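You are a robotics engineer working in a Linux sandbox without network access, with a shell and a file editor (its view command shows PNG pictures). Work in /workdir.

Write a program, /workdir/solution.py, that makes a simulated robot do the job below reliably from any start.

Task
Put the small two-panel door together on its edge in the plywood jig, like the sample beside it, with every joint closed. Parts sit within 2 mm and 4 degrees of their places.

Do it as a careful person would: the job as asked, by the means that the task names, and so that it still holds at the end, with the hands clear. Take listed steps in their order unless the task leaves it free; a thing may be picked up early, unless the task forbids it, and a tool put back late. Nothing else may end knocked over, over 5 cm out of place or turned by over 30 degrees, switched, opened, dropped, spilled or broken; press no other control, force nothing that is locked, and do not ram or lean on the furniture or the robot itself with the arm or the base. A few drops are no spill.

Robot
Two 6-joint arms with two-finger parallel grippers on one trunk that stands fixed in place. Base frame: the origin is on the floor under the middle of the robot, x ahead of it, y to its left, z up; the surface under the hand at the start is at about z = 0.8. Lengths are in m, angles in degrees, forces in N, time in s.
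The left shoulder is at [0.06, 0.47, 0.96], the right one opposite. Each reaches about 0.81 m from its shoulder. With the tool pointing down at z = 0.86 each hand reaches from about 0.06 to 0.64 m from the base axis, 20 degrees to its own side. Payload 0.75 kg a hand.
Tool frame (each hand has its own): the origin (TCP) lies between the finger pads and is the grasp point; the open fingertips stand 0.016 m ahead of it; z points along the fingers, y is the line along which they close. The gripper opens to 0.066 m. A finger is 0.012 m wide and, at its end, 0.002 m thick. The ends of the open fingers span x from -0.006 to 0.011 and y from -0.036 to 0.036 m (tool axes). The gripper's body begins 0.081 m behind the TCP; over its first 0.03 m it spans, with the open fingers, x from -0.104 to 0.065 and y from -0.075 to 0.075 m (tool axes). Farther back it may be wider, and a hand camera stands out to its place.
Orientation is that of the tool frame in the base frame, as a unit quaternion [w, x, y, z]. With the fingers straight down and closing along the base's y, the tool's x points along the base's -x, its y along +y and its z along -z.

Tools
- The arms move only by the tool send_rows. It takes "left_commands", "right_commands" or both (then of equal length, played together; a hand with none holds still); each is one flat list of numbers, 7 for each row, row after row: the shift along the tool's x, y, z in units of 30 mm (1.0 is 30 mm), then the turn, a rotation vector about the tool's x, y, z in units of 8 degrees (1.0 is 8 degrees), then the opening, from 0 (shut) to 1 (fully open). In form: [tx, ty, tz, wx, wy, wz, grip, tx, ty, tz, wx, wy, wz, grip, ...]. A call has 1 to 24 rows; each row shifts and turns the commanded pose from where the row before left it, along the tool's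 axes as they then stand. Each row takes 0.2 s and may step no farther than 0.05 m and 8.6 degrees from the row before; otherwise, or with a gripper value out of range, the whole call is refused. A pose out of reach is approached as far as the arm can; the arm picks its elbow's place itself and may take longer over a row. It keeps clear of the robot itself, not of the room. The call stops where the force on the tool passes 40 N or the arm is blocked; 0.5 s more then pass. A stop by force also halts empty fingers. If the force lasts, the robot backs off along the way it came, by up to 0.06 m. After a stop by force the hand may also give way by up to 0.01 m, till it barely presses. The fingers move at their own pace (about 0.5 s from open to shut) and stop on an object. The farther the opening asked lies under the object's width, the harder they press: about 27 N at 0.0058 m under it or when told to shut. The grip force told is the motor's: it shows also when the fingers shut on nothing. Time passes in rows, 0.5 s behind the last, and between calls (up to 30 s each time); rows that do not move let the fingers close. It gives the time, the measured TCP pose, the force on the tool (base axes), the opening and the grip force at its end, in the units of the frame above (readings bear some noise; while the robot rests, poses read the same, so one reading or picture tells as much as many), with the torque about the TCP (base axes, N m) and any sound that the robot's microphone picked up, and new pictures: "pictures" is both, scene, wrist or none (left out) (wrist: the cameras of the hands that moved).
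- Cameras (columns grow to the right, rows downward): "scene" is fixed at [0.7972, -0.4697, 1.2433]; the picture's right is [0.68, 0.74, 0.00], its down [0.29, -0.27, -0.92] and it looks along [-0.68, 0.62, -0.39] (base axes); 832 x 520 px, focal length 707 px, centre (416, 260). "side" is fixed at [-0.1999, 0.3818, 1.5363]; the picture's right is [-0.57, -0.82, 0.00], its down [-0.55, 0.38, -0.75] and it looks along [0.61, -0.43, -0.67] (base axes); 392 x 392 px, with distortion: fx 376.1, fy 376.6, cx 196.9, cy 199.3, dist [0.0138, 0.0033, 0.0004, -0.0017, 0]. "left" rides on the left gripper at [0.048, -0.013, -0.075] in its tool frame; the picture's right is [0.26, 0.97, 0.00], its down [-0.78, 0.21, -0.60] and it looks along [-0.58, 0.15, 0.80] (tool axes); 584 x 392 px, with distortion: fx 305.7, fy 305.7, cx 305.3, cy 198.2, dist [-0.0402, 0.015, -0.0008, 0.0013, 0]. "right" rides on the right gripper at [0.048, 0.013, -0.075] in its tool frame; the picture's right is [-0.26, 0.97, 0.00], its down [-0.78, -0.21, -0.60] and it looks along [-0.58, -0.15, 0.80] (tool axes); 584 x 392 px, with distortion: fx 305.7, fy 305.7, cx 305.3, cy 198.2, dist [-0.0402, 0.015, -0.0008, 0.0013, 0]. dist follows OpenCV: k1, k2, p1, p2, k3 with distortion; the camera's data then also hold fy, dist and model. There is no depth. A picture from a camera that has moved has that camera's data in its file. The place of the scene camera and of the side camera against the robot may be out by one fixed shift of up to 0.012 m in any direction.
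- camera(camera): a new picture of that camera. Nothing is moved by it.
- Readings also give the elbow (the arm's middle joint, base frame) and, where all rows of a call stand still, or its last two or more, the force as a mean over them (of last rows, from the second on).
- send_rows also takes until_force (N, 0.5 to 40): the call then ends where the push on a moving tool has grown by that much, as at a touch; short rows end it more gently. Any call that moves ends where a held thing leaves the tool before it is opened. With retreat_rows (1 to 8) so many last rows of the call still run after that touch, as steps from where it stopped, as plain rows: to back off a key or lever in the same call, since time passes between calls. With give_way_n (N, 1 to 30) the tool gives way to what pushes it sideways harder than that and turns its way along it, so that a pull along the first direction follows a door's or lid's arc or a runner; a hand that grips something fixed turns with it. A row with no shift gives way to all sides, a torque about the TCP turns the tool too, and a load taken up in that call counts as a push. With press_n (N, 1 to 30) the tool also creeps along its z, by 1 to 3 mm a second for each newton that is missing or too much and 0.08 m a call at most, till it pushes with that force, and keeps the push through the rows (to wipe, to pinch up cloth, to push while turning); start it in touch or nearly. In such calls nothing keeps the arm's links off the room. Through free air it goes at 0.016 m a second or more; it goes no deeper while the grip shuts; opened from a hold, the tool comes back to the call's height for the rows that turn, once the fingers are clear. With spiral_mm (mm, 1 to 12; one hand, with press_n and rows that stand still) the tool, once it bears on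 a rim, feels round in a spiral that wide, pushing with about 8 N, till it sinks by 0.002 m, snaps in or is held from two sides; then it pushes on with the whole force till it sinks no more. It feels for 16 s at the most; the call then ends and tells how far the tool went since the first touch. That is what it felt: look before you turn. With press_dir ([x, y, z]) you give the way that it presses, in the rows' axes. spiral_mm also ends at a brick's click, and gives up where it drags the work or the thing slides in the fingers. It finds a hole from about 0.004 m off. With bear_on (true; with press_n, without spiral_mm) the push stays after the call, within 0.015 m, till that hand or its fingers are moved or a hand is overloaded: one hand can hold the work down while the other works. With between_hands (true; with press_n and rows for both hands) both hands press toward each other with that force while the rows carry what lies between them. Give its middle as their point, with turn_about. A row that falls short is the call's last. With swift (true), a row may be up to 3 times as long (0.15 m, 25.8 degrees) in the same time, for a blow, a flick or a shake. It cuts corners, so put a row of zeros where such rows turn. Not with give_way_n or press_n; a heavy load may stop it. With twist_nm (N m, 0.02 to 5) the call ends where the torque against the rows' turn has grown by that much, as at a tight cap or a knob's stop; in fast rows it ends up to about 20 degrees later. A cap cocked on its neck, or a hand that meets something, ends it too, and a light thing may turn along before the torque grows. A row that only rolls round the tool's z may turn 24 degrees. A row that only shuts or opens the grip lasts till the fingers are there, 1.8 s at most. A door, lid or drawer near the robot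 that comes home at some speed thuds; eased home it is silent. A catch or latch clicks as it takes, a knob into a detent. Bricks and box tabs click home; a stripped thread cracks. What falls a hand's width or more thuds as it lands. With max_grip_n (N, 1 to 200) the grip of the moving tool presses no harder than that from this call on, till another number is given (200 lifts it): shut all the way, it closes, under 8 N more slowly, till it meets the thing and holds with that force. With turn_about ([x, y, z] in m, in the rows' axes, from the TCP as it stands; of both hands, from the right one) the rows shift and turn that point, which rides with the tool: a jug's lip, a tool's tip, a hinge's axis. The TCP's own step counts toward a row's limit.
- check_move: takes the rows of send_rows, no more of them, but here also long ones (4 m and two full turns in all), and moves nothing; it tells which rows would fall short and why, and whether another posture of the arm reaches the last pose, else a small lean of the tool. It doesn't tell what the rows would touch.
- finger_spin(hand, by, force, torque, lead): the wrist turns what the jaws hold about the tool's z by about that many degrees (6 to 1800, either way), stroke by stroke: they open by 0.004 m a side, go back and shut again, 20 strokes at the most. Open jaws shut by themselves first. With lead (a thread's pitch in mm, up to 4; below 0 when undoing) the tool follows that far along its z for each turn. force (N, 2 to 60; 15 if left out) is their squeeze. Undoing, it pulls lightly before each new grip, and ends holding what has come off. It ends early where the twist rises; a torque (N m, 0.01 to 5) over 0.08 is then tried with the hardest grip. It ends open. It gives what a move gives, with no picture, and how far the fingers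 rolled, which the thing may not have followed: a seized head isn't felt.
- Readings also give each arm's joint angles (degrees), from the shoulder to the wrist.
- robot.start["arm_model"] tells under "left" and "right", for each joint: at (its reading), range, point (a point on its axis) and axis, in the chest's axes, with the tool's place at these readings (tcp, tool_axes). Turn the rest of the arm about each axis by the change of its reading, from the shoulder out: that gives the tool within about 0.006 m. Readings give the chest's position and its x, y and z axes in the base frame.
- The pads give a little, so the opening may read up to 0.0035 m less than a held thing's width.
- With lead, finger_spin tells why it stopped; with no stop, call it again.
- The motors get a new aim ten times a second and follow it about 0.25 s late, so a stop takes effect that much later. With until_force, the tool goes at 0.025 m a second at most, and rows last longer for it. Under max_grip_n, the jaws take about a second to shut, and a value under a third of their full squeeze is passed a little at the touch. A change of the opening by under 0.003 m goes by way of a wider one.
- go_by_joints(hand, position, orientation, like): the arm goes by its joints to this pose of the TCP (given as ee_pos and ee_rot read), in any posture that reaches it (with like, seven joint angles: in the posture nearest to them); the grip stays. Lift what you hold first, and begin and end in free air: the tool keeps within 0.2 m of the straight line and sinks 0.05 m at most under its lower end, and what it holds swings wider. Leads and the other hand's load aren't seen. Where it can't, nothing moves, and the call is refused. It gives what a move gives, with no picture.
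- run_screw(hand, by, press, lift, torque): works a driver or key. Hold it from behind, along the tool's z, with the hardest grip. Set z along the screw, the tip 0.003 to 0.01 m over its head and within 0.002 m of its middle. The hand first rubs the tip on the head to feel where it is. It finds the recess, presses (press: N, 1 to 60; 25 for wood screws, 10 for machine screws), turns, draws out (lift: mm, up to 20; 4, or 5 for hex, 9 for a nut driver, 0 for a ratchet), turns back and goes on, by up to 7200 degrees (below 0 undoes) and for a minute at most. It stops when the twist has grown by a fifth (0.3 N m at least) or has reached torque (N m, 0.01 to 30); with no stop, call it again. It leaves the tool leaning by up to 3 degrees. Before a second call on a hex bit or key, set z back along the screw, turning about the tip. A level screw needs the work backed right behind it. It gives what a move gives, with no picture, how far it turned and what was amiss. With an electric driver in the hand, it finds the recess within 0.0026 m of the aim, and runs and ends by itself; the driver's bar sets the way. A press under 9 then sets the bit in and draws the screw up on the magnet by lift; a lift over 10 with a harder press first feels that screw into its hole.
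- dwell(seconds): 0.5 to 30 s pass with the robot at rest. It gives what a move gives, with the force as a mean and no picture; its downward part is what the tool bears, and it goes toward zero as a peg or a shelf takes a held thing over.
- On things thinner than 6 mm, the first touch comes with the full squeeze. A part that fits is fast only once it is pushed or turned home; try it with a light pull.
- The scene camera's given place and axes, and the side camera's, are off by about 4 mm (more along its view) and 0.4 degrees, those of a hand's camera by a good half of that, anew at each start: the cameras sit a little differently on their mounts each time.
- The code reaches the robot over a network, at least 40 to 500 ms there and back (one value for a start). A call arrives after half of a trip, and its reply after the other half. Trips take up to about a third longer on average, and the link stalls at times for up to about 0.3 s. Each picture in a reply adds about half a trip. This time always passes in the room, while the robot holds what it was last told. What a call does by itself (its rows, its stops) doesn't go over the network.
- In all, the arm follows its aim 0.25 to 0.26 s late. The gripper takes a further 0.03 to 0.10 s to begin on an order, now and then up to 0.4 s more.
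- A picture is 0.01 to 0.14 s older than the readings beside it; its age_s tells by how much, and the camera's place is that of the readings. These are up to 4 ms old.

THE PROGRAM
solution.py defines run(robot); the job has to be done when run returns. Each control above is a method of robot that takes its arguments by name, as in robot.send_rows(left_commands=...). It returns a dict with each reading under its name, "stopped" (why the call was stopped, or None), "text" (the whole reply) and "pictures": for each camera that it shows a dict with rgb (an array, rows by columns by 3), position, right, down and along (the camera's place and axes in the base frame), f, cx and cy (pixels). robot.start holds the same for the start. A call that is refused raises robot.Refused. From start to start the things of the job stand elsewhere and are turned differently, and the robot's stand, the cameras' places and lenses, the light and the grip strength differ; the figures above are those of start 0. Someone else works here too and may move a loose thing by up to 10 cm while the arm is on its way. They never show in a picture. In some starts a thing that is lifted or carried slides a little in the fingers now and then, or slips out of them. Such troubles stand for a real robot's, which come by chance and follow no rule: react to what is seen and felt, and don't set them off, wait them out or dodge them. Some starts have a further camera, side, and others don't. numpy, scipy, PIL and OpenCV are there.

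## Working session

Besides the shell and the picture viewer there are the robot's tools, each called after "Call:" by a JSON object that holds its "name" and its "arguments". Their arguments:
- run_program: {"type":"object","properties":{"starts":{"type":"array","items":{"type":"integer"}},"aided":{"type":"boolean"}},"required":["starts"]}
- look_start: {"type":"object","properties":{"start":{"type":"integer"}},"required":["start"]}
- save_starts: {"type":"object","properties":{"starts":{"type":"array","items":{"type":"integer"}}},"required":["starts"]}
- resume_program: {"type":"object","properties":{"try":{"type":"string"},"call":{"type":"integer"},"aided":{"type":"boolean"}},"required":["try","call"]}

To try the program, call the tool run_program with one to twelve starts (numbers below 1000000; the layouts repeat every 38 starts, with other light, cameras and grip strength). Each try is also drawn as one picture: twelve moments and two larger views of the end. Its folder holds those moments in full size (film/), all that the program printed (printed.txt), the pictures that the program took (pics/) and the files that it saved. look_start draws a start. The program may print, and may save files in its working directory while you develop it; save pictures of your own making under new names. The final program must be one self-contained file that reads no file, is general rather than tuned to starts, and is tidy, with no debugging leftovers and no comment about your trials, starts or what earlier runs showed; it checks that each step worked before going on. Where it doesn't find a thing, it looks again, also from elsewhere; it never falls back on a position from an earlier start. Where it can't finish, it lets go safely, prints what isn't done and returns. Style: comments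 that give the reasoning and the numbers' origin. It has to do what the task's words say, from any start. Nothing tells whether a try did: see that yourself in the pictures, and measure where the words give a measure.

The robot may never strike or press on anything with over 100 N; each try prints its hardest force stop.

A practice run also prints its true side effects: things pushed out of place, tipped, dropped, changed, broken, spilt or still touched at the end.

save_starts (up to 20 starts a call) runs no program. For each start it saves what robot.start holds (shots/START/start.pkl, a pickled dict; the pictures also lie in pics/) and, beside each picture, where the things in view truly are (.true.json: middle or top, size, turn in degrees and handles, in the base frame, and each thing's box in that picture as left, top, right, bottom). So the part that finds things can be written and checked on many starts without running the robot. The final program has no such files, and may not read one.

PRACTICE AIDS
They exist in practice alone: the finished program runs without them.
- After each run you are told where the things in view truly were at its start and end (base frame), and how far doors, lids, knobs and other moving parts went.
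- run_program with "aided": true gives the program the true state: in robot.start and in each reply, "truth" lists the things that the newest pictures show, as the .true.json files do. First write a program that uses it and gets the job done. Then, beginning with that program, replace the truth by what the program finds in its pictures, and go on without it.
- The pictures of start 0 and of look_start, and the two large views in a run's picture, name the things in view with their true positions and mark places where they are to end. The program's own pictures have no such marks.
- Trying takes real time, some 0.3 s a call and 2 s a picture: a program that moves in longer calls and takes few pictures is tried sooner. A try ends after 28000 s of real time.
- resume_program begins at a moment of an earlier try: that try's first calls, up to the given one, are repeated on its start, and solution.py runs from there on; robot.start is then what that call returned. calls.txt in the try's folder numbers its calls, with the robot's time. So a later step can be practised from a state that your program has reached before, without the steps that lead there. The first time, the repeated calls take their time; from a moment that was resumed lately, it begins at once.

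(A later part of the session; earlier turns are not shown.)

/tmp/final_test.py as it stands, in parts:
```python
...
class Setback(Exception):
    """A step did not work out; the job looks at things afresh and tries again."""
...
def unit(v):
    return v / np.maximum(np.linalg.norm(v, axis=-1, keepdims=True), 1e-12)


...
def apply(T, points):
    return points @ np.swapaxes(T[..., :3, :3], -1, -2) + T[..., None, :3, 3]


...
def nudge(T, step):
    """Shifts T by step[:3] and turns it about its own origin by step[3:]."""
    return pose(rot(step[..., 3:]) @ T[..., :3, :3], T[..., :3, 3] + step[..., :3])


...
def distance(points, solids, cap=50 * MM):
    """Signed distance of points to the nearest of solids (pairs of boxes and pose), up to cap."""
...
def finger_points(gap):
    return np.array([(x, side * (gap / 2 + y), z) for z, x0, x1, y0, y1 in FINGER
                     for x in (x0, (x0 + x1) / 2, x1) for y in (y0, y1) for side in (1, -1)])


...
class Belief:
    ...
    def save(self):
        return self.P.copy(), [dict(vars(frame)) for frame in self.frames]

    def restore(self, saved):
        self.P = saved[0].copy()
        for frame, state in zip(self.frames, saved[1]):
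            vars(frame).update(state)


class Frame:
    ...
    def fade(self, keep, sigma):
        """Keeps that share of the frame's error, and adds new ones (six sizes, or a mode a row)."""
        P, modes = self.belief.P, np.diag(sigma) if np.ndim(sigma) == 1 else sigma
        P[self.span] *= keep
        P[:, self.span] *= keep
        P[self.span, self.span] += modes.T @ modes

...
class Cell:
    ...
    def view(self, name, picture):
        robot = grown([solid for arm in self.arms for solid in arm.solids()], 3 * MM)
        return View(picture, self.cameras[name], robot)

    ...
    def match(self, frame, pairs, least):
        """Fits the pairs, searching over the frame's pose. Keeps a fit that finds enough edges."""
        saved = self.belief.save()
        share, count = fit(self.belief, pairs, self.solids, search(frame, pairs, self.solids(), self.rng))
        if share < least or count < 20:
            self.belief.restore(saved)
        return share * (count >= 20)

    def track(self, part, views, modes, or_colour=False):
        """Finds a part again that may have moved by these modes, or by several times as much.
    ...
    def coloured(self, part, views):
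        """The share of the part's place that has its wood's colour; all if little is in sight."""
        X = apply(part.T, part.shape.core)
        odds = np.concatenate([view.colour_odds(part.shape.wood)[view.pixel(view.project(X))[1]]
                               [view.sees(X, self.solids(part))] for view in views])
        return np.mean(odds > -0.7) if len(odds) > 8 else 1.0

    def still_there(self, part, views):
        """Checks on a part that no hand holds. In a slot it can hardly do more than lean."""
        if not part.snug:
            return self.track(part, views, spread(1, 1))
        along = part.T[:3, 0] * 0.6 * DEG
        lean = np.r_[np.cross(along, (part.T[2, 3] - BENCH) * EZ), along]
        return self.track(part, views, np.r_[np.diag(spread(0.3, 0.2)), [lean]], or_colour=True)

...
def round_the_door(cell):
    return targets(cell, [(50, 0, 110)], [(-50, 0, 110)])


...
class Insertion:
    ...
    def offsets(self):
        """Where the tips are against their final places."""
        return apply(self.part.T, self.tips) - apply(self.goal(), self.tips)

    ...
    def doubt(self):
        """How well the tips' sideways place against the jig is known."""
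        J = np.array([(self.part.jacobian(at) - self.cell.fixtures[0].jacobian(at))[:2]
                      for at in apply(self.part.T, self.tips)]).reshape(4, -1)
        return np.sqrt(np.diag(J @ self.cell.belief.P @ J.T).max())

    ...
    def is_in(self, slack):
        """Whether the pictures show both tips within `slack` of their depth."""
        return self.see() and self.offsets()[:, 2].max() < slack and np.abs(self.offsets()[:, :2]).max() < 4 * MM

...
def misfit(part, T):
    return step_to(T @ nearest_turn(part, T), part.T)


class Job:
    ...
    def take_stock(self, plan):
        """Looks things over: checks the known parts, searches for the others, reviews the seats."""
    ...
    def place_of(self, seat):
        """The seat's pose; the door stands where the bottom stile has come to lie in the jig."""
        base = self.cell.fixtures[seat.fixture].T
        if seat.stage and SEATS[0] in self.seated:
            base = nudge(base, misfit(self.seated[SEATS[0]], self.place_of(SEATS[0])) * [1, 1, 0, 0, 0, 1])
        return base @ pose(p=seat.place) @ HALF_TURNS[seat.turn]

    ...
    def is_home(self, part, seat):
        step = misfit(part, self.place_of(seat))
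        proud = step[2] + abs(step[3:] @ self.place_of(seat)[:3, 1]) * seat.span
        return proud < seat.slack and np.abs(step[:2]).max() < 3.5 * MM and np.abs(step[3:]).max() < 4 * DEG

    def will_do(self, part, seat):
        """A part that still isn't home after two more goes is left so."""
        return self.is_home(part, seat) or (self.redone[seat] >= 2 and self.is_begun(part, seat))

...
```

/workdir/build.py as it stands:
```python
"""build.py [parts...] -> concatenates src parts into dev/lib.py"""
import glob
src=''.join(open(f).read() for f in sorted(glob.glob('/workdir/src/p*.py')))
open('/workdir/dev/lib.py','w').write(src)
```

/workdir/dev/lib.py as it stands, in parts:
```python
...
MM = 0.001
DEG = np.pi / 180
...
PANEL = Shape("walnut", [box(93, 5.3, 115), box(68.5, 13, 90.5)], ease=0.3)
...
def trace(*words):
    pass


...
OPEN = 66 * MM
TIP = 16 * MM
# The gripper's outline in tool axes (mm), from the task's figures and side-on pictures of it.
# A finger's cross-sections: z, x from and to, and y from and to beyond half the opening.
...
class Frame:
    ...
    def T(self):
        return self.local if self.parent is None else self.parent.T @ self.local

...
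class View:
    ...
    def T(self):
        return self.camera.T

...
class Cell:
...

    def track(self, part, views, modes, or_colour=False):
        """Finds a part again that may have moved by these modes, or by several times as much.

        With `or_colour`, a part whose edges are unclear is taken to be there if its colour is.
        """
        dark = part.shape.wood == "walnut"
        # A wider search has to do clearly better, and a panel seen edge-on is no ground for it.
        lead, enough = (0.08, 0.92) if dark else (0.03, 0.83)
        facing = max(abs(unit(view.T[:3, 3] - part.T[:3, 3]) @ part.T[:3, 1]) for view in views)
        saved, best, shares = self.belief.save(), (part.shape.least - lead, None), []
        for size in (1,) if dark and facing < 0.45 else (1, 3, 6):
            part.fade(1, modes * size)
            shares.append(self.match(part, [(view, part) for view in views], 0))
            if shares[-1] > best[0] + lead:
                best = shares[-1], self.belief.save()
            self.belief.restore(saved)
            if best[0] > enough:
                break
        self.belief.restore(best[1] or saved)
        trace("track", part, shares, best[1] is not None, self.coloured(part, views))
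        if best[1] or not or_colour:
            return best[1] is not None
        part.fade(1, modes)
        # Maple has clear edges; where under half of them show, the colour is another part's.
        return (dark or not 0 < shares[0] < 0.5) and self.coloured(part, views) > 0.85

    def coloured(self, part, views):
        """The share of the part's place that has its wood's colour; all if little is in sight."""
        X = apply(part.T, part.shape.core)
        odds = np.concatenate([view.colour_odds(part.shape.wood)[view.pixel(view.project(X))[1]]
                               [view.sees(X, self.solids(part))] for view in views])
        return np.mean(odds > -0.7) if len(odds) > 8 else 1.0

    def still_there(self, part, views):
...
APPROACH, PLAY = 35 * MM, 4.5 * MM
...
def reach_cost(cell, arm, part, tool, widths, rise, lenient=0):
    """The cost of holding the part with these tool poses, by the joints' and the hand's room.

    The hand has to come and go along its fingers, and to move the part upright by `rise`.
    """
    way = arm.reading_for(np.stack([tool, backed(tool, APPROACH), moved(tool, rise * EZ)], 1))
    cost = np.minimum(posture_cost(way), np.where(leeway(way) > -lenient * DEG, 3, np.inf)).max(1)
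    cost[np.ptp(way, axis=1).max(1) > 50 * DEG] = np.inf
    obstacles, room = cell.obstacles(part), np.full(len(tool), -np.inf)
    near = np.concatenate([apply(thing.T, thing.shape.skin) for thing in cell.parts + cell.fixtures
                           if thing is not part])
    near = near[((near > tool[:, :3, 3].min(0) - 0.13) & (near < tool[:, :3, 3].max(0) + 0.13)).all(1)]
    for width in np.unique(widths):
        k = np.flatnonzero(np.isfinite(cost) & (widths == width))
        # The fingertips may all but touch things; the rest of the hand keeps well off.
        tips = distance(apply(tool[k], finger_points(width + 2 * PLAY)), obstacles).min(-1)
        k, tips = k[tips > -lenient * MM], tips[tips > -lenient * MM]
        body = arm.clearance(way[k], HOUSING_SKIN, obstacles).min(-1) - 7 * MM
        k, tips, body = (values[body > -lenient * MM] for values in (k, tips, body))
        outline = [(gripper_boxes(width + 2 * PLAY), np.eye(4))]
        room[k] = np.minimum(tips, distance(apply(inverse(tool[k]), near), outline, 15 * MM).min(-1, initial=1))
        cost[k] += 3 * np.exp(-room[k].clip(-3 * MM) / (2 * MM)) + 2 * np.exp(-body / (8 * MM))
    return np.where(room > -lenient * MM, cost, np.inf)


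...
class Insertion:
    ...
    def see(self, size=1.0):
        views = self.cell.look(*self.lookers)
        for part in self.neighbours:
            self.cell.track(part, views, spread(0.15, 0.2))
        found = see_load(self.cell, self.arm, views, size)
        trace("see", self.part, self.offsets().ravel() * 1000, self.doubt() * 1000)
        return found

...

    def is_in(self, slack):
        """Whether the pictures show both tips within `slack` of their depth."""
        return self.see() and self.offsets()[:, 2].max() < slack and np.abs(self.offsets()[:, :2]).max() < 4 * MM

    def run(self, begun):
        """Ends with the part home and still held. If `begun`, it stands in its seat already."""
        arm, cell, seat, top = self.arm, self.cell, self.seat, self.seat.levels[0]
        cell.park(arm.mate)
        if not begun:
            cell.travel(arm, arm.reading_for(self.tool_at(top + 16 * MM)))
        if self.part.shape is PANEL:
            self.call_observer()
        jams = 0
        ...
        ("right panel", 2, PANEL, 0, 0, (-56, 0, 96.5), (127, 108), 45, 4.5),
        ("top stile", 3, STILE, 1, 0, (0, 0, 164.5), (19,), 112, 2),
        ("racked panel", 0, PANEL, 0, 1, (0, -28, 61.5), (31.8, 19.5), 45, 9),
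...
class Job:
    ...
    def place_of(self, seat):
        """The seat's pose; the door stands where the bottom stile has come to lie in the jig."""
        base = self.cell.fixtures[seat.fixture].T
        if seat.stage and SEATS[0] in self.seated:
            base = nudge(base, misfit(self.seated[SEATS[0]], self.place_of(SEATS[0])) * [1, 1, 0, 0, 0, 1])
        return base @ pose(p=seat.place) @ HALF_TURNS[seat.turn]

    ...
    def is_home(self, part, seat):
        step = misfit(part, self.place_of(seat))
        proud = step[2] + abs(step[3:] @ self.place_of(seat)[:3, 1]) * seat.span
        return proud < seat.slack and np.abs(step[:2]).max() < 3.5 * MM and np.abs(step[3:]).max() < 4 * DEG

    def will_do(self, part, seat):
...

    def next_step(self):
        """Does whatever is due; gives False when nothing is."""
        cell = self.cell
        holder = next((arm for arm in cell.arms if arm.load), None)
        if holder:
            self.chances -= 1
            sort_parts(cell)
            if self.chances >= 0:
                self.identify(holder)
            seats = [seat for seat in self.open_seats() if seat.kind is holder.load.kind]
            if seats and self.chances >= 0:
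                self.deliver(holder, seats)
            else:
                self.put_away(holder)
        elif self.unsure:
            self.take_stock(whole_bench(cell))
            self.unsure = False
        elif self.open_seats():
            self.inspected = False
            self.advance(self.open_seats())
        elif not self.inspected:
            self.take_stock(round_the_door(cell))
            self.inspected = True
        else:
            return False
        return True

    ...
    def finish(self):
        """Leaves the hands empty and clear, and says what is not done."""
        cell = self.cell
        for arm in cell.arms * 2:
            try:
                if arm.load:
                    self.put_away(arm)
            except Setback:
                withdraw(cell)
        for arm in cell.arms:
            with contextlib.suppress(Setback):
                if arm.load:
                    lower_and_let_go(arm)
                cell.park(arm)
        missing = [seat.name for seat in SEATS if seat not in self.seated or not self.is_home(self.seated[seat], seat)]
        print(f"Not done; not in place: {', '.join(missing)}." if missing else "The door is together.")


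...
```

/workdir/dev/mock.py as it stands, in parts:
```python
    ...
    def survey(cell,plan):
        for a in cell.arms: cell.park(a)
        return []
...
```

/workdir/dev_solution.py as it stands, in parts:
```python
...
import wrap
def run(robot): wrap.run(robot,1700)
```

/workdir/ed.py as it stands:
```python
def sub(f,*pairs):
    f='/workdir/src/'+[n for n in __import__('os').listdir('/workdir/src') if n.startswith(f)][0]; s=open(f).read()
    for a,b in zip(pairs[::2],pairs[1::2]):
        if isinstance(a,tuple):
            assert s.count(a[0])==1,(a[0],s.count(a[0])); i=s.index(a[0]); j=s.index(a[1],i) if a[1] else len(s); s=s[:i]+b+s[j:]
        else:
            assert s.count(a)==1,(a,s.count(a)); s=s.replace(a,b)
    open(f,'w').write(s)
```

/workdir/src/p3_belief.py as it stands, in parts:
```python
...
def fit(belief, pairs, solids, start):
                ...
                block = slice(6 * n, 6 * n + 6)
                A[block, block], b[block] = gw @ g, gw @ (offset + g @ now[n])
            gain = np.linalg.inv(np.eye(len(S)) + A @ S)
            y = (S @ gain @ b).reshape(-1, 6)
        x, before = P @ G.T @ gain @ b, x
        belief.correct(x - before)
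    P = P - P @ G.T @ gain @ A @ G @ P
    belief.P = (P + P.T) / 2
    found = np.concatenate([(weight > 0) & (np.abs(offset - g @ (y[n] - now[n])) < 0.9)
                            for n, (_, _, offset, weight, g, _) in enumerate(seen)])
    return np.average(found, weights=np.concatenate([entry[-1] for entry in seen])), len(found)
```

```bash
cd /workdir; cp -r src src_bak_0440; python - <<'EOF'
from ed import sub
sub('p2','TIP = 16 * MM\n','')
sub('p3','''    found = np.concatenate([(weight > 0) & (np.abs(offset - g @ (y[n] - now[n])) < 0.9)
                            for n, (_, _, offset, weight, g, _) in enumerate(seen)])
''','''    # An edge is found within 0.9 px, or from nearby within the 0.45 mm that its rounding blurs.
    found = np.concatenate([(weight > 0) & (np.abs(offset - g @ (y[n] - now[n]))
                                            < np.maximum(0.9, np.linalg.norm(g[:, :3], axis=1) * 0.45 * MM))
                            for n, (_, _, offset, weight, g, _) in enumerate(seen)])
''')
sub('p5',('    def track(self','    def coloured'),'''    def track(self, part, views, modes, or_colour=False):
        """Finds a part again that may have moved by these modes, or by several times as much.

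        With `or_colour`, a part whose edges are unclear is taken to be there if its colour is.
        """
        dark = part.shape.wood == "walnut"
        # A wider search has to do clearly better, the more so where it could hide faint edges
        # in a neighbour. A panel seen edge-on is no ground for one.
        lead = 0.12 if part.snug else 0.08 if dark else 0.03
        facing = max(abs(unit(view.T[:3, 3] - part.T[:3, 3]) @ part.T[:3, 1]) for view in views)
        saved, best, shares = self.belief.save(), None, []
        for size in (1,) if dark and facing < 0.45 else (1, 3, 6):
            part.fade(1, modes * size)
            shares.append(self.match(part, [(view, part) for view in views], 0))
            if best is None or shares[-1] > best[0] + lead:
                best = shares[-1], self.belief.save()
            self.belief.restore(saved)
            if best[0] > min(1 - lead, 0.92 if dark else 0.85):
                break
        self.belief.restore(best[1])
        trace("track", part, shares, best[0] > part.shape.least, self.coloured(part, views))
        # Shade and glare take some of the colour; what stands in a slot has the benefit of that doubt.
        colour = 0.55 if part.snug else 0.85
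        if best[0] > part.shape.least or (or_colour and best[0] > 0.55 and self.coloured(part, views) > colour):
            return True
        self.belief.restore(saved)
        if not or_colour:
            return False
        part.fade(1, modes)
        # Maple has clear edges; where under half of them show, the colour is another part's.
        return (dark or not 0 < shares[0] < 0.5) and self.coloured(part, views) > colour

''')
sub('p8','''        # The fingertips may all but touch things; the rest of the hand keeps well off.
        tips = distance(apply(tool[k], finger_points(width + 2 * PLAY)), obstacles).min(-1)
''','''        # The fingertips may all but touch things; the rest of the hand keeps well off. Shut on
        # a panel, they are nearer together than the rails beside it are thick.
        tips = np.minimum(*[distance(apply(tool[k], finger_points(gap)), obstacles).min(-1) * weight
                            for gap, weight in ((width + 2 * PLAY, 1), (width, 2))])
''')
sub('p9',('    def is_in(self','    def run('),'''    def is_in(self, slack):
        """Whether both tips are within `slack` of their depth.

        A stile or rail that catches turns in the fingers, which only pictures show. A panel
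        has no room for that, and little of it shows; so for it the arm's word is enough.
        """
        def within(depth):
            return self.offsets()[:, 2].max() < depth and np.abs(self.offsets()[:, :2]).max() < 4 * MM

        return (self.part.shape is PANEL and within(2.5 * MM)) or (self.see() and within(slack))

''')
sub('pa','''(0, 0, 164.5), (19,), 112, 2),''','''(0, 0, 164.6), (19,), 112, 1.5),''',
'''            base = nudge(base, misfit(self.seated[SEATS[0]], self.place_of(SEATS[0])) * [1, 1, 0, 0, 0, 1])
''','''            play = np.array([MM, MM, 0, 0, 0, 0.45 * DEG])
            base = nudge(base, misfit(self.seated[SEATS[0]], self.place_of(SEATS[0])).clip(-play, play))
''',
'''        return proud < seat.slack and np.abs(step[:2]).max() < 3.5 * MM and np.abs(step[3:]).max() < 4 * DEG
''','''        return max(proud, *np.abs(step[:2]) - 0.5 * MM) < seat.slack and np.abs(step[3:]).max() < 4 * DEG
''',
'''            self.take_stock(round_the_door(cell))
            self.inspected = True
''','''            self.inspect()
''',
'''    def next_step(self):''','''    def inspect(self):
        """The top stile lies down on the rails' shoulders only if every joint under it is closed."""
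        cell, top = self.cell, self.seated[SEATS[-1]]
        if not (cell.still_there(top, survey(cell, round_the_door(cell))) and self.will_do(top, SEATS[-1])):
            raise Setback("the door is not square and closed")
        self.inspected = True

    def next_step(self):''',
'''        missing = [seat.name for seat in SEATS if seat not in self.seated or not self.is_home(self.seated[seat], seat)]
''','''        missing = [seat.name for seat in SEATS if seat not in self.seated
                   or (seat is SEATS[-1] and not self.is_home(self.seated[seat], seat))]
''')
EOF
python build.py; cd dev; cat mock.py; export OPENBLAS_NUM_THREADS=1; time timeout 500 python mock.py 0 1 2 -f0.1 | tail -20
```

```text
"""Logic and planning test with vision switched off: python mock.py STARTS [-v] [-fP]  (P: chance of a failure)"""
import os; os.environ['OPENBLAS_NUM_THREADS']='1'
from dev import *
from stub import Stub
watchdog(560)
V_='-v' in sys.argv; PF=float(([a[2:] for a in sys.argv if a.startswith('-f')]+[0])[0]); RN=np.random.default_rng(1)
def fmt(w):
    if isinstance(w,Thing): return w.name
    if isinstance(w,list): return str([fmt(x) for x in w])
    return '%.2f'%w if isinstance(w,float) else str(w)
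lib.trace=lambda *a:(V_ or a[0] in('plan','deliver','observer')) and print('  ',*map(fmt,a))
Cell.views=lambda s,r,least=0:[]; Cell.track=lambda *a,**k:RN.random()>=PF; Cell.coloured=lambda *a:0; Insertion.doubt=lambda s:0.0006
def read(s,reply,_r=Arm.read):
    _r(s,reply)
    if s.gap<1e-4: s.gap=s.w
Arm.read=read
_c=lib.close_on
def close_on(cell,arm,part,G,w): arm.w=w-.0007; _c(cell,arm,part,G,w)
lib.close_on=close_on
_s=lib.show_side
def show_side(cell,arm,side):
    q=arm.q; _s(cell,arm,side); print('   shown',side,(arm.q-q)/DEG); arm.load.grooves=np.array([9.,9. if arm.load.kind is CROSS_RAIL else -9.])
lib.show_side=show_side
lib.SAG*=0; lib.FRICTION*=0
for n in [a for a in sys.argv[1:] if a[0]!='-']:
    c,V,off=pickle.load(open(f'/tmp/found{n}.pkl','rb')); r=Stub(n); c.robot=r; c.spare=itertools.cycle(c.spare); c.lost=[]
    for a in c.arms: a.robot=r; a.opened=OPEN; a.read(r.start); a.guess_aim(spread(0,0)); a.doubt*=0
    for f in c.fixtures: f.shape=[s for nm,s,_ in STATION if nm==f.name][0]
    for p in c.parts: p.blank=p.shape=p.kind={'stile':STILE_BLANK,'rail':RAIL_BLANK,'panel':PANEL}[p.name]; p.snug=p.name=='panel'; p.grooves=np.zeros(2)
    for p in c.parts[2:]:
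        G=tpose(p.truth); k=2 if p.name=='stile' else 0; s=p.T[:3,k]@G[:3,k]
        p.grooves=np.array([9.,1.]) if p.truth['name']=='cross rail' else np.array([9.,-3.])[::int(np.sign(s))]
    sort_parts(c); j=Job(r); j.cell=c
    def survey(cell,plan):
        for a in cell.arms: cell.park(a)
        return []
    lib.survey=survey; lib.find_parts=lambda *a:0; Cell.still_there=lambda s,p,v:sys._getframe(1).f_code.co_name=='take_stock' or RN.random()>=PF
    t0=time.process_time(); print('start',n); j.work(); j.finish()
    print(' done',len(j.seated),'calls',r.n,'t %.0f cpu %.0f'%(r.t,time.process_time()-t0),flush=True)
   deliver right ['cross rail'] [ inf 0.75  inf  inf]
   observer 2.23 26 [ 73.97 123.67 279.03]
   plan right rail rail 1.66 right []
   deliver right ['left rail', 'right rail'] [ inf  inf  inf 0.99]
   observer 2.91 44 [ 74.76 174.02 194.23]
   plan left rail rail 1.82 right []
   deliver right ['left rail'] [0.95  inf]
   observer 2.28 11 [ 89.41 119.29 282.58]
   plan right panel panel 0.73 right []
   deliver right ['left panel', 'right panel'] [1.38  inf  inf  inf 0.31  inf  inf  inf]
   observer 5.46 150 [-205.12   77.18   29.71]
   plan left panel panel 1.41 right []
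   deliver right ['left panel'] [0.47  inf  inf  inf]
   observer 5.55 150 [-225.05  -19.14   30.65]
   observer 5.07 150 [-193.33   55.72   69.96]
   plan top stile stile 0.10 right []
   deliver right ['top stile'] [0.12 0.03]
   observer 4.43 150 [-185.89  102.02   22.54]
The door is together.
 done 7 calls 171 t 491 cpu 13
real	0m40.508s
user	0m39.307s
sys	0m1.072s
```

Call:
{"name": "run_program", "arguments": {"starts": [50,51,52,53,54,55,56,57,58,59,60,61], "aided": true}}

```text
start 50: the program did not end by itself; ended at 1354 s after 380 calls; force stops 0; side effects: none; picture: runs/020_start50/film.png
truly, at the start (base frame, m): door stile middle [0.342, 0.007, 0.817], turned -97.0 degrees; end rail middle [0.42, -0.397, 0.809], turned -14.0 degrees; end rail middle [0.376, -0.382, 0.809], turned 156.0 degrees; cross rail middle [0.297, -0.375, 0.809], turned -180.0 degrees; raised panel middle [0.282, 0.22, 0.861], turned -90.0 degrees; raised panel middle [0.338, 0.22, 0.861], turned -90.0 degrees; door stile middle [0.279, 0.008, 0.817], turned -94.0 degrees; sample door middle [0.445, 0.27, 0.897], turned -90.0 degrees; small pigeonhole drawer middle [0.74, -0.152, 0.857], turned -1.0 degrees; paper-wrapped board middle [0.702, 0.062, 0.815], turned -90.0 degrees; dyed maple slat middle [0.559, -0.545, 0.828], turned -90.0 degrees; small pigeonhole drawer middle [0.75, 0.09, 0.857], turned -178.0 degrees
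truly, at the end (base frame, m): door stile middle [0.4, -0.03, 0.829], turned -90.0 degrees; end rail middle [0.4, -0.143, 0.897], turned 90.0 degrees; end rail middle [0.4, 0.083, 0.897], turned -90.0 degrees; cross rail middle [0.401, -0.03, 0.897], turned -90.0 degrees; raised panel middle [0.4, -0.086, 0.896], turned -90.0 degrees; raised panel middle [0.338, 0.22, 0.861], turned -90.0 degrees; door stile middle [0.325, -0.093, 0.809], turned -93.0 degrees; sample door middle [0.445, 0.27, 0.897], turned -90.0 degrees; paper-wrapped board middle [0.702, 0.062, 0.815], turned -90.0 degrees; small pigeonhole drawer middle [0.75, 0.09, 0.857], turned -178.0 degrees; small framed panel middle [0.78, -0.025, 0.892], turned -94.0 degrees; dyed maple slat middle [0.559, -0.545, 0.828], turned -90.0 degrees
Setback: the rail is not where it was.
Setback: the right arm was stopped (stopped in row 18 (right hand): the held thing left the tool; the commanded pose is now the measured one).
Setback: the left arm was stopped (stopped in row 9 (left hand): the held thing left the tool; the commanded pose is now the measured one).
Setback: no right panel is to be found.
Setback: no right panel is to be found.
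Setback: no right panel is to be found.
Setback: no right panel is to be found.
Setback: the right arm was stopped (stopped in row 15 (right hand): the held thing left the tool; the commanded pose is now the measured one).
Setback: no hand gets at the stile.

start 51: the program ran to its end; ended at 588 s after 207 calls; force stops 0; side effects: none; picture: runs/020_start51/film.png
truly, at the start (base frame, m): door stile middle [0.345, -0.025, 0.817], turned -88.0 degrees; end rail middle [0.268, -0.216, 0.82], turned -77.0 degrees; end rail middle [0.235, -0.162, 0.809], turned 162.0 degrees; cross rail middle [0.406, -0.328, 0.809], turned -75.0 degrees; raised panel middle [0.282, 0.22, 0.861], turned -90.0 degrees; raised panel middle [0.338, 0.22, 0.861], turned -90.0 degrees; door stile middle [0.293, -0.051, 0.817], turned -89.0 degrees; sample door middle [0.445, 0.27, 0.897], turned -90.0 degrees; paper-wrapped board middle [0.702, 0.062, 0.815], turned -90.0 degrees; small pigeonhole drawer middle [0.74, -0.151, 0.857], turned -1.0 degrees
truly, at the end (base frame, m): door stile middle [0.4, -0.029, 0.829], turned 90.0 degrees; end rail middle [0.401, -0.142, 0.897], turned 90.0 degrees; end rail middle [0.401, 0.083, 0.897], turned -90.0 degrees; cross rail middle [0.401, -0.029, 0.897], turned 90.0 degrees; raised panel middle [0.401, 0.027, 0.896], turned -90.0 degrees; raised panel middle [0.401, -0.085, 0.896], turned -90.0 degrees; door stile middle [0.401, -0.029, 0.964], turned -90.0 degrees; sample door middle [0.445, 0.27, 0.897], turned -90.0 degrees; dyed maple slat middle [0.56, -0.545, 0.828], turned -89.0 degrees
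The door is together.

start 52: the program ran to its end; ended at 549 s after 191 calls; force stops 0; side effects: none; picture: runs/020_start52/film.png
truly, at the start (base frame, m): door stile middle [0.373, -0.085, 0.817], turned -95.0 degrees; end rail middle [0.34, -0.189, 0.817], turned 173.0 degrees; end rail middle [0.456, -0.402, 0.809], turned -64.0 degrees; cross rail middle [0.401, -0.257, 0.809], turned 100.0 degrees; raised panel middle [0.332, 0.17, 0.861], turned -90.0 degrees; raised panel middle [0.388, 0.17, 0.861], turned -90.0 degrees; door stile middle [0.304, -0.098, 0.817], turned -90.0 degrees; sample door middle [0.495, 0.22, 0.897], turned -90.0 degrees
truly, at the end (base frame, m): door stile middle [0.45, -0.08, 0.829], turned -90.0 degrees; end rail middle [0.45, 0.033, 0.897], turned -90.0 degrees; end rail middle [0.45, -0.193, 0.897], turned 90.0 degrees; cross rail middle [0.45, -0.08, 0.897], turned 90.0 degrees; raised panel middle [0.45, -0.136, 0.896], turned -90.0 degrees; raised panel middle [0.45, -0.023, 0.896], turned -90.0 degrees; door stile middle [0.45, -0.08, 0.964], turned 90.0 degrees; sample door middle [0.495, 0.22, 0.897], turned -90.0 degrees
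The door is together.

start 53: the program did not end by itself; ended at 1281 s after 376 calls; force stops 0; side effects: none; picture: runs/020_start53/film.png
truly, at the start (base frame, m): door stile middle [0.343, 0.059, 0.817], turned -84.0 degrees; end rail middle [0.292, -0.294, 0.809], turned 105.0 degrees; end rail middle [0.472, 0.133, 0.815], turned -10.0 degrees; cross rail middle [0.461, 0.023, 0.809], turned -12.0 degrees; raised panel middle [0.282, 0.32, 0.861], turned -90.0 degrees; raised panel middle [0.338, 0.32, 0.861], turned -90.0 degrees; door stile middle [0.263, 0.114, 0.817], turned -78.0 degrees; sample door middle [0.445, 0.37, 0.897], turned -90.0 degrees
truly, at the end (base frame, m): door stile middle [0.4, 0.07, 0.829], turned -90.0 degrees; end rail middle [0.4, -0.042, 0.897], turned 90.0 degrees; end rail middle [0.401, 0.183, 0.897], turned -90.0 degrees; cross rail middle [0.4, 0.07, 0.897], turned -90.0 degrees; raised panel middle [0.4, 0.126, 0.896], turned 90.0 degrees; raised panel middle [0.338, 0.319, 0.861], turned -90.0 degrees; door stile middle [0.263, 0.114, 0.817], turned -78.0 degrees; sample door middle [0.445, 0.37, 0.897], turned -90.0 degrees; paper-wrapped board middle [0.702, 0.162, 0.815], turned -90.0 degrees; small framed panel middle [0.78, 0.075, 0.892], turned -93.0 degrees; small pigeonhole drawer middle [0.74, -0.052, 0.857], turned -1.0 degrees; small pigeonhole drawer middle [0.75, 0.19, 0.857], turned -178.0 degrees; new maple spindle middle [0.37, -0.755, 0.851], turned -90.0 degrees; brass finial middle [0.4, -0.862, 0.927], turned -90.0 degrees; dyed maple slat middle [0.56, -0.445, 0.828], turned -89.0 degrees
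Setback: the rail does not go in.
Setback: the panel is not to be made out in the hand.
Setback: the left arm cannot go straight there.
Setback: the left arm was stopped (stopped in row 9 (left hand): the held thing left the tool; the commanded pose is now the measured one).
Setback: the panel is not where it was.
Setback: no right panel is to be found.
Setback: no right panel is to be found.
Setback: no right panel is to be found.
Setback: no right panel is to be found.

start 54: the program ran to its end; ended at 631 s after 202 calls; force stops 0; side effects: none; picture: runs/020_start54/film.png
truly, at the start (base frame, m): door stile middle [0.366, -0.061, 0.817], turned -95.0 degrees; end rail middle [0.416, -0.25, 0.809], turned 79.0 degrees; end rail middle [0.511, -0.138, 0.809], turned -178.0 degrees; cross rail middle [0.518, -0.277, 0.809], turned 2.0 degrees; raised panel middle [0.332, 0.17, 0.861], turned -90.0 degrees; raised panel middle [0.388, 0.17, 0.861], turned -90.0 degrees; door stile middle [0.31, -0.153, 0.817], turned -86.0 degrees; sample door middle [0.495, 0.22, 0.897], turned -90.0 degrees
truly, at the end (base frame, m): door stile middle [0.45, -0.08, 0.829], turned -90.0 degrees; end rail middle [0.45, 0.032, 0.897], turned -90.0 degrees; end rail middle [0.45, -0.193, 0.897], turned 90.0 degrees; cross rail middle [0.45, -0.081, 0.897], turned -90.0 degrees; raised panel middle [0.45, -0.136, 0.896], turned -90.0 degrees; raised panel middle [0.45, -0.025, 0.896], turned -90.0 degrees; door stile middle [0.45, -0.08, 0.964], turned 90.0 degrees; sample door middle [0.495, 0.22, 0.897], turned -90.0 degrees
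The door is together.

start 55: the program ran to its end; ended at 686 s after 208 calls; force stops 0; side effects: none; picture: runs/020_start55/film.png
truly, at the start (base frame, m): door stile middle [0.361, 0.027, 0.817], turned -88.0 degrees; end rail middle [0.376, -0.347, 0.809], turned -106.0 degrees; end rail middle [0.39, -0.152, 0.809], turned 81.0 degrees; cross rail middle [0.506, 0.001, 0.817], turned -167.0 degrees; raised panel middle [0.332, 0.27, 0.861], turned -90.0 degrees; raised panel middle [0.388, 0.27, 0.861], turned -90.0 degrees; door stile middle [0.298, 0.055, 0.817], turned -99.0 degrees; sample door middle [0.495, 0.32, 0.897], turned -90.0 degrees
truly, at the end (base frame, m): door stile middle [0.45, 0.02, 0.829], turned -90.0 degrees; end rail middle [0.45, -0.093, 0.897], turned 90.0 degrees; end rail middle [0.451, 0.132, 0.897], turned -90.0 degrees; cross rail middle [0.45, 0.02, 0.897], turned -90.0 degrees; raised panel middle [0.45, 0.076, 0.896], turned 90.0 degrees; raised panel middle [0.45, -0.036, 0.896], turned 90.0 degrees; door stile middle [0.451, 0.02, 0.964], turned -90.0 degrees; sample door middle [0.495, 0.32, 0.897], turned -90.0 degrees; new maple spindle middle [0.42, -0.805, 0.851], turned -90.0 degrees
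Setback: the right arm was stopped (out of reach).
The door is together.

start 56: the program ran to its end; ended at 544 s after 185 calls; force stops 0; side effects: none; picture: runs/020_start56/film.png
truly, at the start (base frame, m): door stile middle [0.305, -0.056, 0.817], turned -92.0 degrees; end rail middle [0.499, -0.271, 0.838], turned 82.0 degrees; end rail middle [0.407, -0.329, 0.809], turned 80.0 degrees; cross rail middle [0.257, -0.415, 0.809], turned -169.0 degrees; raised panel middle [0.282, 0.22, 0.861], turned -90.0 degrees; raised panel middle [0.338, 0.22, 0.861], turned -90.0 degrees; door stile middle [0.23, -0.029, 0.817], turned -92.0 degrees; sample door middle [0.445, 0.27, 0.897], turned -90.0 degrees; paper-wrapped board middle [0.702, 0.062, 0.815], turned -90.0 degrees; small pigeonhole drawer middle [0.75, 0.09, 0.857], turned -178.0 degrees
truly, at the end (base frame, m): door stile middle [0.4, -0.029, 0.829], turned -90.0 degrees; end rail middle [0.401, -0.142, 0.897], turned 90.0 degrees; end rail middle [0.4, 0.083, 0.897], turned -90.0 degrees; cross rail middle [0.401, -0.029, 0.897], turned -90.0 degrees; raised panel middle [0.401, 0.027, 0.896], turned -90.0 degrees; raised panel middle [0.401, -0.085, 0.896], turned -90.0 degrees; door stile middle [0.401, -0.029, 0.964], turned 90.0 degrees; sample door middle [0.445, 0.27, 0.897], turned -90.0 degrees; dyed maple slat middle [0.559, -0.545, 0.828], turned -90.0 degrees
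The door is together.

start 57: the program ran to its end; ended at 831 s after 317 calls; force stops 0; side effects: none; picture: runs/020_start57/film.png
truly, at the start (base frame, m): door stile middle [0.33, 0.06, 0.817], turned -81.0 degrees; end rail middle [0.297, -0.16, 0.822], turned 95.0 degrees; end rail middle [0.311, -0.279, 0.809], turned 69.0 degrees; cross rail middle [0.272, -0.329, 0.809], turned 55.0 degrees; raised panel middle [0.282, 0.27, 0.861], turned -90.0 degrees; raised panel middle [0.338, 0.27, 0.861], turned -90.0 degrees; door stile middle [0.247, -0.064, 0.817], turned -100.0 degrees; sample door middle [0.445, 0.32, 0.897], turned -90.0 degrees; paper-wrapped board middle [0.702, 0.112, 0.815], turned -90.0 degrees
truly, at the end (base frame, m): door stile middle [0.4, 0.019, 0.829], turned 90.0 degrees; end rail middle [0.401, 0.132, 0.897], turned -90.0 degrees; end rail middle [0.4, -0.093, 0.897], turned 90.0 degrees; cross rail middle [0.4, 0.019, 0.897], turned 90.0 degrees; raised panel middle [0.401, 0.075, 0.896], turned -90.0 degrees; raised panel middle [0.4, -0.037, 0.896], turned 90.0 degrees; door stile middle [0.401, 0.019, 0.964], turned -90.0 degrees; sample door middle [0.445, 0.32, 0.897], turned -90.0 degrees; dyed maple slat middle [0.559, -0.495, 0.828], turned -90.0 degrees; new maple spindle middle [0.37, -0.805, 0.851], turned -90.0 degrees
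Setback: the rail does not go in.
The door is together.

start 58: the program ran to its end; ended at 576 s after 206 calls; force stops 0; side effects: none; picture: runs/020_start58/film.png
truly, at the start (base frame, m): door stile middle [0.324, -0.069, 0.817], turned -94.0 degrees; end rail middle [0.383, -0.38, 0.809], turned 70.0 degrees; end rail middle [0.323, -0.269, 0.826], turned 123.0 degrees; cross rail middle [0.244, -0.25, 0.809], turned -113.0 degrees; raised panel middle [0.282, 0.17, 0.861], turned -90.0 degrees; raised panel middle [0.338, 0.17, 0.861], turned -90.0 degrees; door stile middle [0.248, -0.047, 0.817], turned -100.0 degrees; sample door middle [0.445, 0.22, 0.897], turned -90.0 degrees; dyed maple slat middle [0.56, -0.595, 0.828], turned -89.0 degrees; paper-wrapped board middle [0.702, 0.012, 0.815], turned -90.0 degrees; small pigeonhole drawer middle [0.75, 0.04, 0.857], turned -178.0 degrees
truly, at the end (base frame, m): door stile middle [0.4, -0.079, 0.829], turned 90.0 degrees; end rail middle [0.401, -0.192, 0.897], turned 90.0 degrees; end rail middle [0.401, 0.033, 0.897], turned -90.0 degrees; cross rail middle [0.401, -0.079, 0.897], turned -90.0 degrees; raised panel middle [0.401, -0.023, 0.896], turned -90.0 degrees; raised panel middle [0.401, -0.135, 0.896], turned -90.0 degrees; door stile middle [0.401, -0.079, 0.964], turned -90.0 degrees; sample door middle [0.445, 0.22, 0.897], turned -90.0 degrees; dyed maple slat middle [0.56, -0.595, 0.828], turned -89.0 degrees
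The door is together.

start 59: the program ran to its end; ended at 610 s after 218 calls; force stops 0; side effects: none; picture: runs/020_start59/film.png
truly, at the start (base frame, m): door stile middle [0.373, 0.103, 0.817], turned -99.0 degrees; end rail middle [0.509, -0.021, 0.809], turned 1.0 degrees; end rail middle [0.372, -0.265, 0.809], turned -124.0 degrees; cross rail middle [0.429, -0.067, 0.837], turned -126.0 degrees; raised panel middle [0.332, 0.32, 0.861], turned -90.0 degrees; raised panel middle [0.388, 0.32, 0.861], turned -90.0 degrees; door stile middle [0.3, 0.067, 0.817], turned -97.0 degrees; sample door middle [0.495, 0.37, 0.897], turned -90.0 degrees
truly, at the end (base frame, m): door stile middle [0.45, 0.07, 0.829], turned 90.0 degrees; end rail middle [0.45, -0.042, 0.897], turned 90.0 degrees; end rail middle [0.45, 0.183, 0.897], turned -90.0 degrees; cross rail middle [0.45, 0.07, 0.897], turned 90.0 degrees; raised panel middle [0.45, 0.127, 0.896], turned 90.0 degrees; raised panel middle [0.45, 0.015, 0.896], turned -90.0 degrees; door stile middle [0.45, 0.07, 0.964], turned 90.0 degrees; sample door middle [0.495, 0.37, 0.897], turned -90.0 degrees; new maple spindle middle [0.42, -0.755, 0.851], turned -90.0 degrees; brass finial middle [0.45, -0.862, 0.927], turned -90.0 degrees
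The door is together.

start 60: the program did not end by itself; ended at 1395 s after 377 calls; force stops 0; side effects: door rail1 on the floor; picture: runs/020_start60/film.png
truly, at the start (base frame, m): door stile middle [0.368, -0.105, 0.817], turned -92.0 degrees; end rail middle [0.433, -0.216, 0.837], turned -165.0 degrees; end rail middle [0.446, -0.414, 0.809], turned -75.0 degrees; cross rail middle [0.515, -0.231, 0.809], turned 176.0 degrees; raised panel middle [0.332, 0.17, 0.861], turned -90.0 degrees; raised panel middle [0.388, 0.17, 0.861], turned -90.0 degrees; door stile middle [0.3, -0.074, 0.817], turned -88.0 degrees; sample door middle [0.495, 0.22, 0.897], turned -90.0 degrees; paper-wrapped board middle [0.752, 0.012, 0.815], turned -90.0 degrees
truly, at the end (base frame, m): door stile middle [0.45, -0.08, 0.829], turned 90.0 degrees; end rail middle [0.07, -0.253, 0.009], turned -86.0 degrees; end rail middle [0.45, 0.032, 0.897], turned -88.0 degrees; cross rail middle [0.45, -0.08, 0.897], turned -90.0 degrees; raised panel middle [0.332, 0.17, 0.861], turned -90.0 degrees; raised panel middle [0.388, 0.17, 0.861], turned -90.0 degrees; door stile middle [0.3, -0.074, 0.817], turned -88.0 degrees; sample door middle [0.495, 0.22, 0.897], turned -90.0 degrees; paper-wrapped board middle [0.752, 0.012, 0.815], turned -90.0 degrees; small pigeonhole drawer middle [0.8, 0.04, 0.857], turned -178.0 degrees; small framed panel middle [0.83, -0.075, 0.892], turned -94.0 degrees; small pigeonhole drawer middle [0.79, -0.201, 0.857], turned -1.0 degrees
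Setback: the rail is not where it was put down.
Setback: no right rail is to be found.
Setback: the rail is not where it was.
Setback: no right rail is to be found.
Setback: no right rail is to be found.
Setback: no right rail is to be found.
Setback: no right rail is to be found.
Setback: the rail is not where it was.
Setback: no right rail is to be found.
Setback: no right rail is to be found.
Setback: the rail is not where it was.

start 61: the program ran to its end; ended at 1122 s after 347 calls; force stops 0; side effects: none; picture: runs/020_start61/film.png
truly, at the start (base frame, m): door stile middle [0.402, 0.06, 0.817], turned -90.0 degrees; end rail middle [0.518, -0.2, 0.809], turned 26.0 degrees; end rail middle [0.391, -0.338, 0.809], turned 38.0 degrees; cross rail middle [0.407, -0.292, 0.817], turned 52.0 degrees; raised panel middle [0.332, 0.27, 0.861], turned -90.0 degrees; raised panel middle [0.388, 0.27, 0.861], turned -90.0 degrees; door stile middle [0.326, 0.024, 0.817], turned -94.0 degrees; sample door middle [0.495, 0.32, 0.897], turned -90.0 degrees; dyed maple slat middle [0.609, -0.495, 0.828], turned -90.0 degrees
truly, at the end (base frame, m): door stile middle [0.402, 0.06, 0.817], turned -90.0 degrees; end rail middle [0.45, 0.133, 0.897], turned -90.0 degrees; end rail middle [0.451, -0.092, 0.897], turned 90.0 degrees; cross rail middle [0.45, 0.021, 0.897], turned 90.0 degrees; raised panel middle [0.45, 0.076, 0.896], turned 90.0 degrees; raised panel middle [0.45, -0.035, 0.896], turned 90.0 degrees; door stile middle [0.45, 0.02, 0.829], turned -90.0 degrees; sample door middle [0.495, 0.32, 0.897], turned -90.0 degrees; new maple spindle middle [0.42, -0.805, 0.851], turned -90.0 degrees
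Setback: the right arm was stopped (stopped in row 9 (right hand): the held thing left the tool; the commanded pose is now the measured one).
Setback: the rail is not where it was.
Setback: the rail is not where it was.
Setback: no hand gets at the stile.
Setback: no hand gets at the stile.
Setback: no hand gets at the stile.
Setback: no hand gets at the stile.
Setback: no hand gets at the stile.
Setback: no hand gets at the stile.
Setback: no hand gets at the stile.
Setback: no hand gets at the stile.
Setback: no hand gets at the stile.
Setback: no hand gets at the stile.
Not done; not in place: top stile.
```

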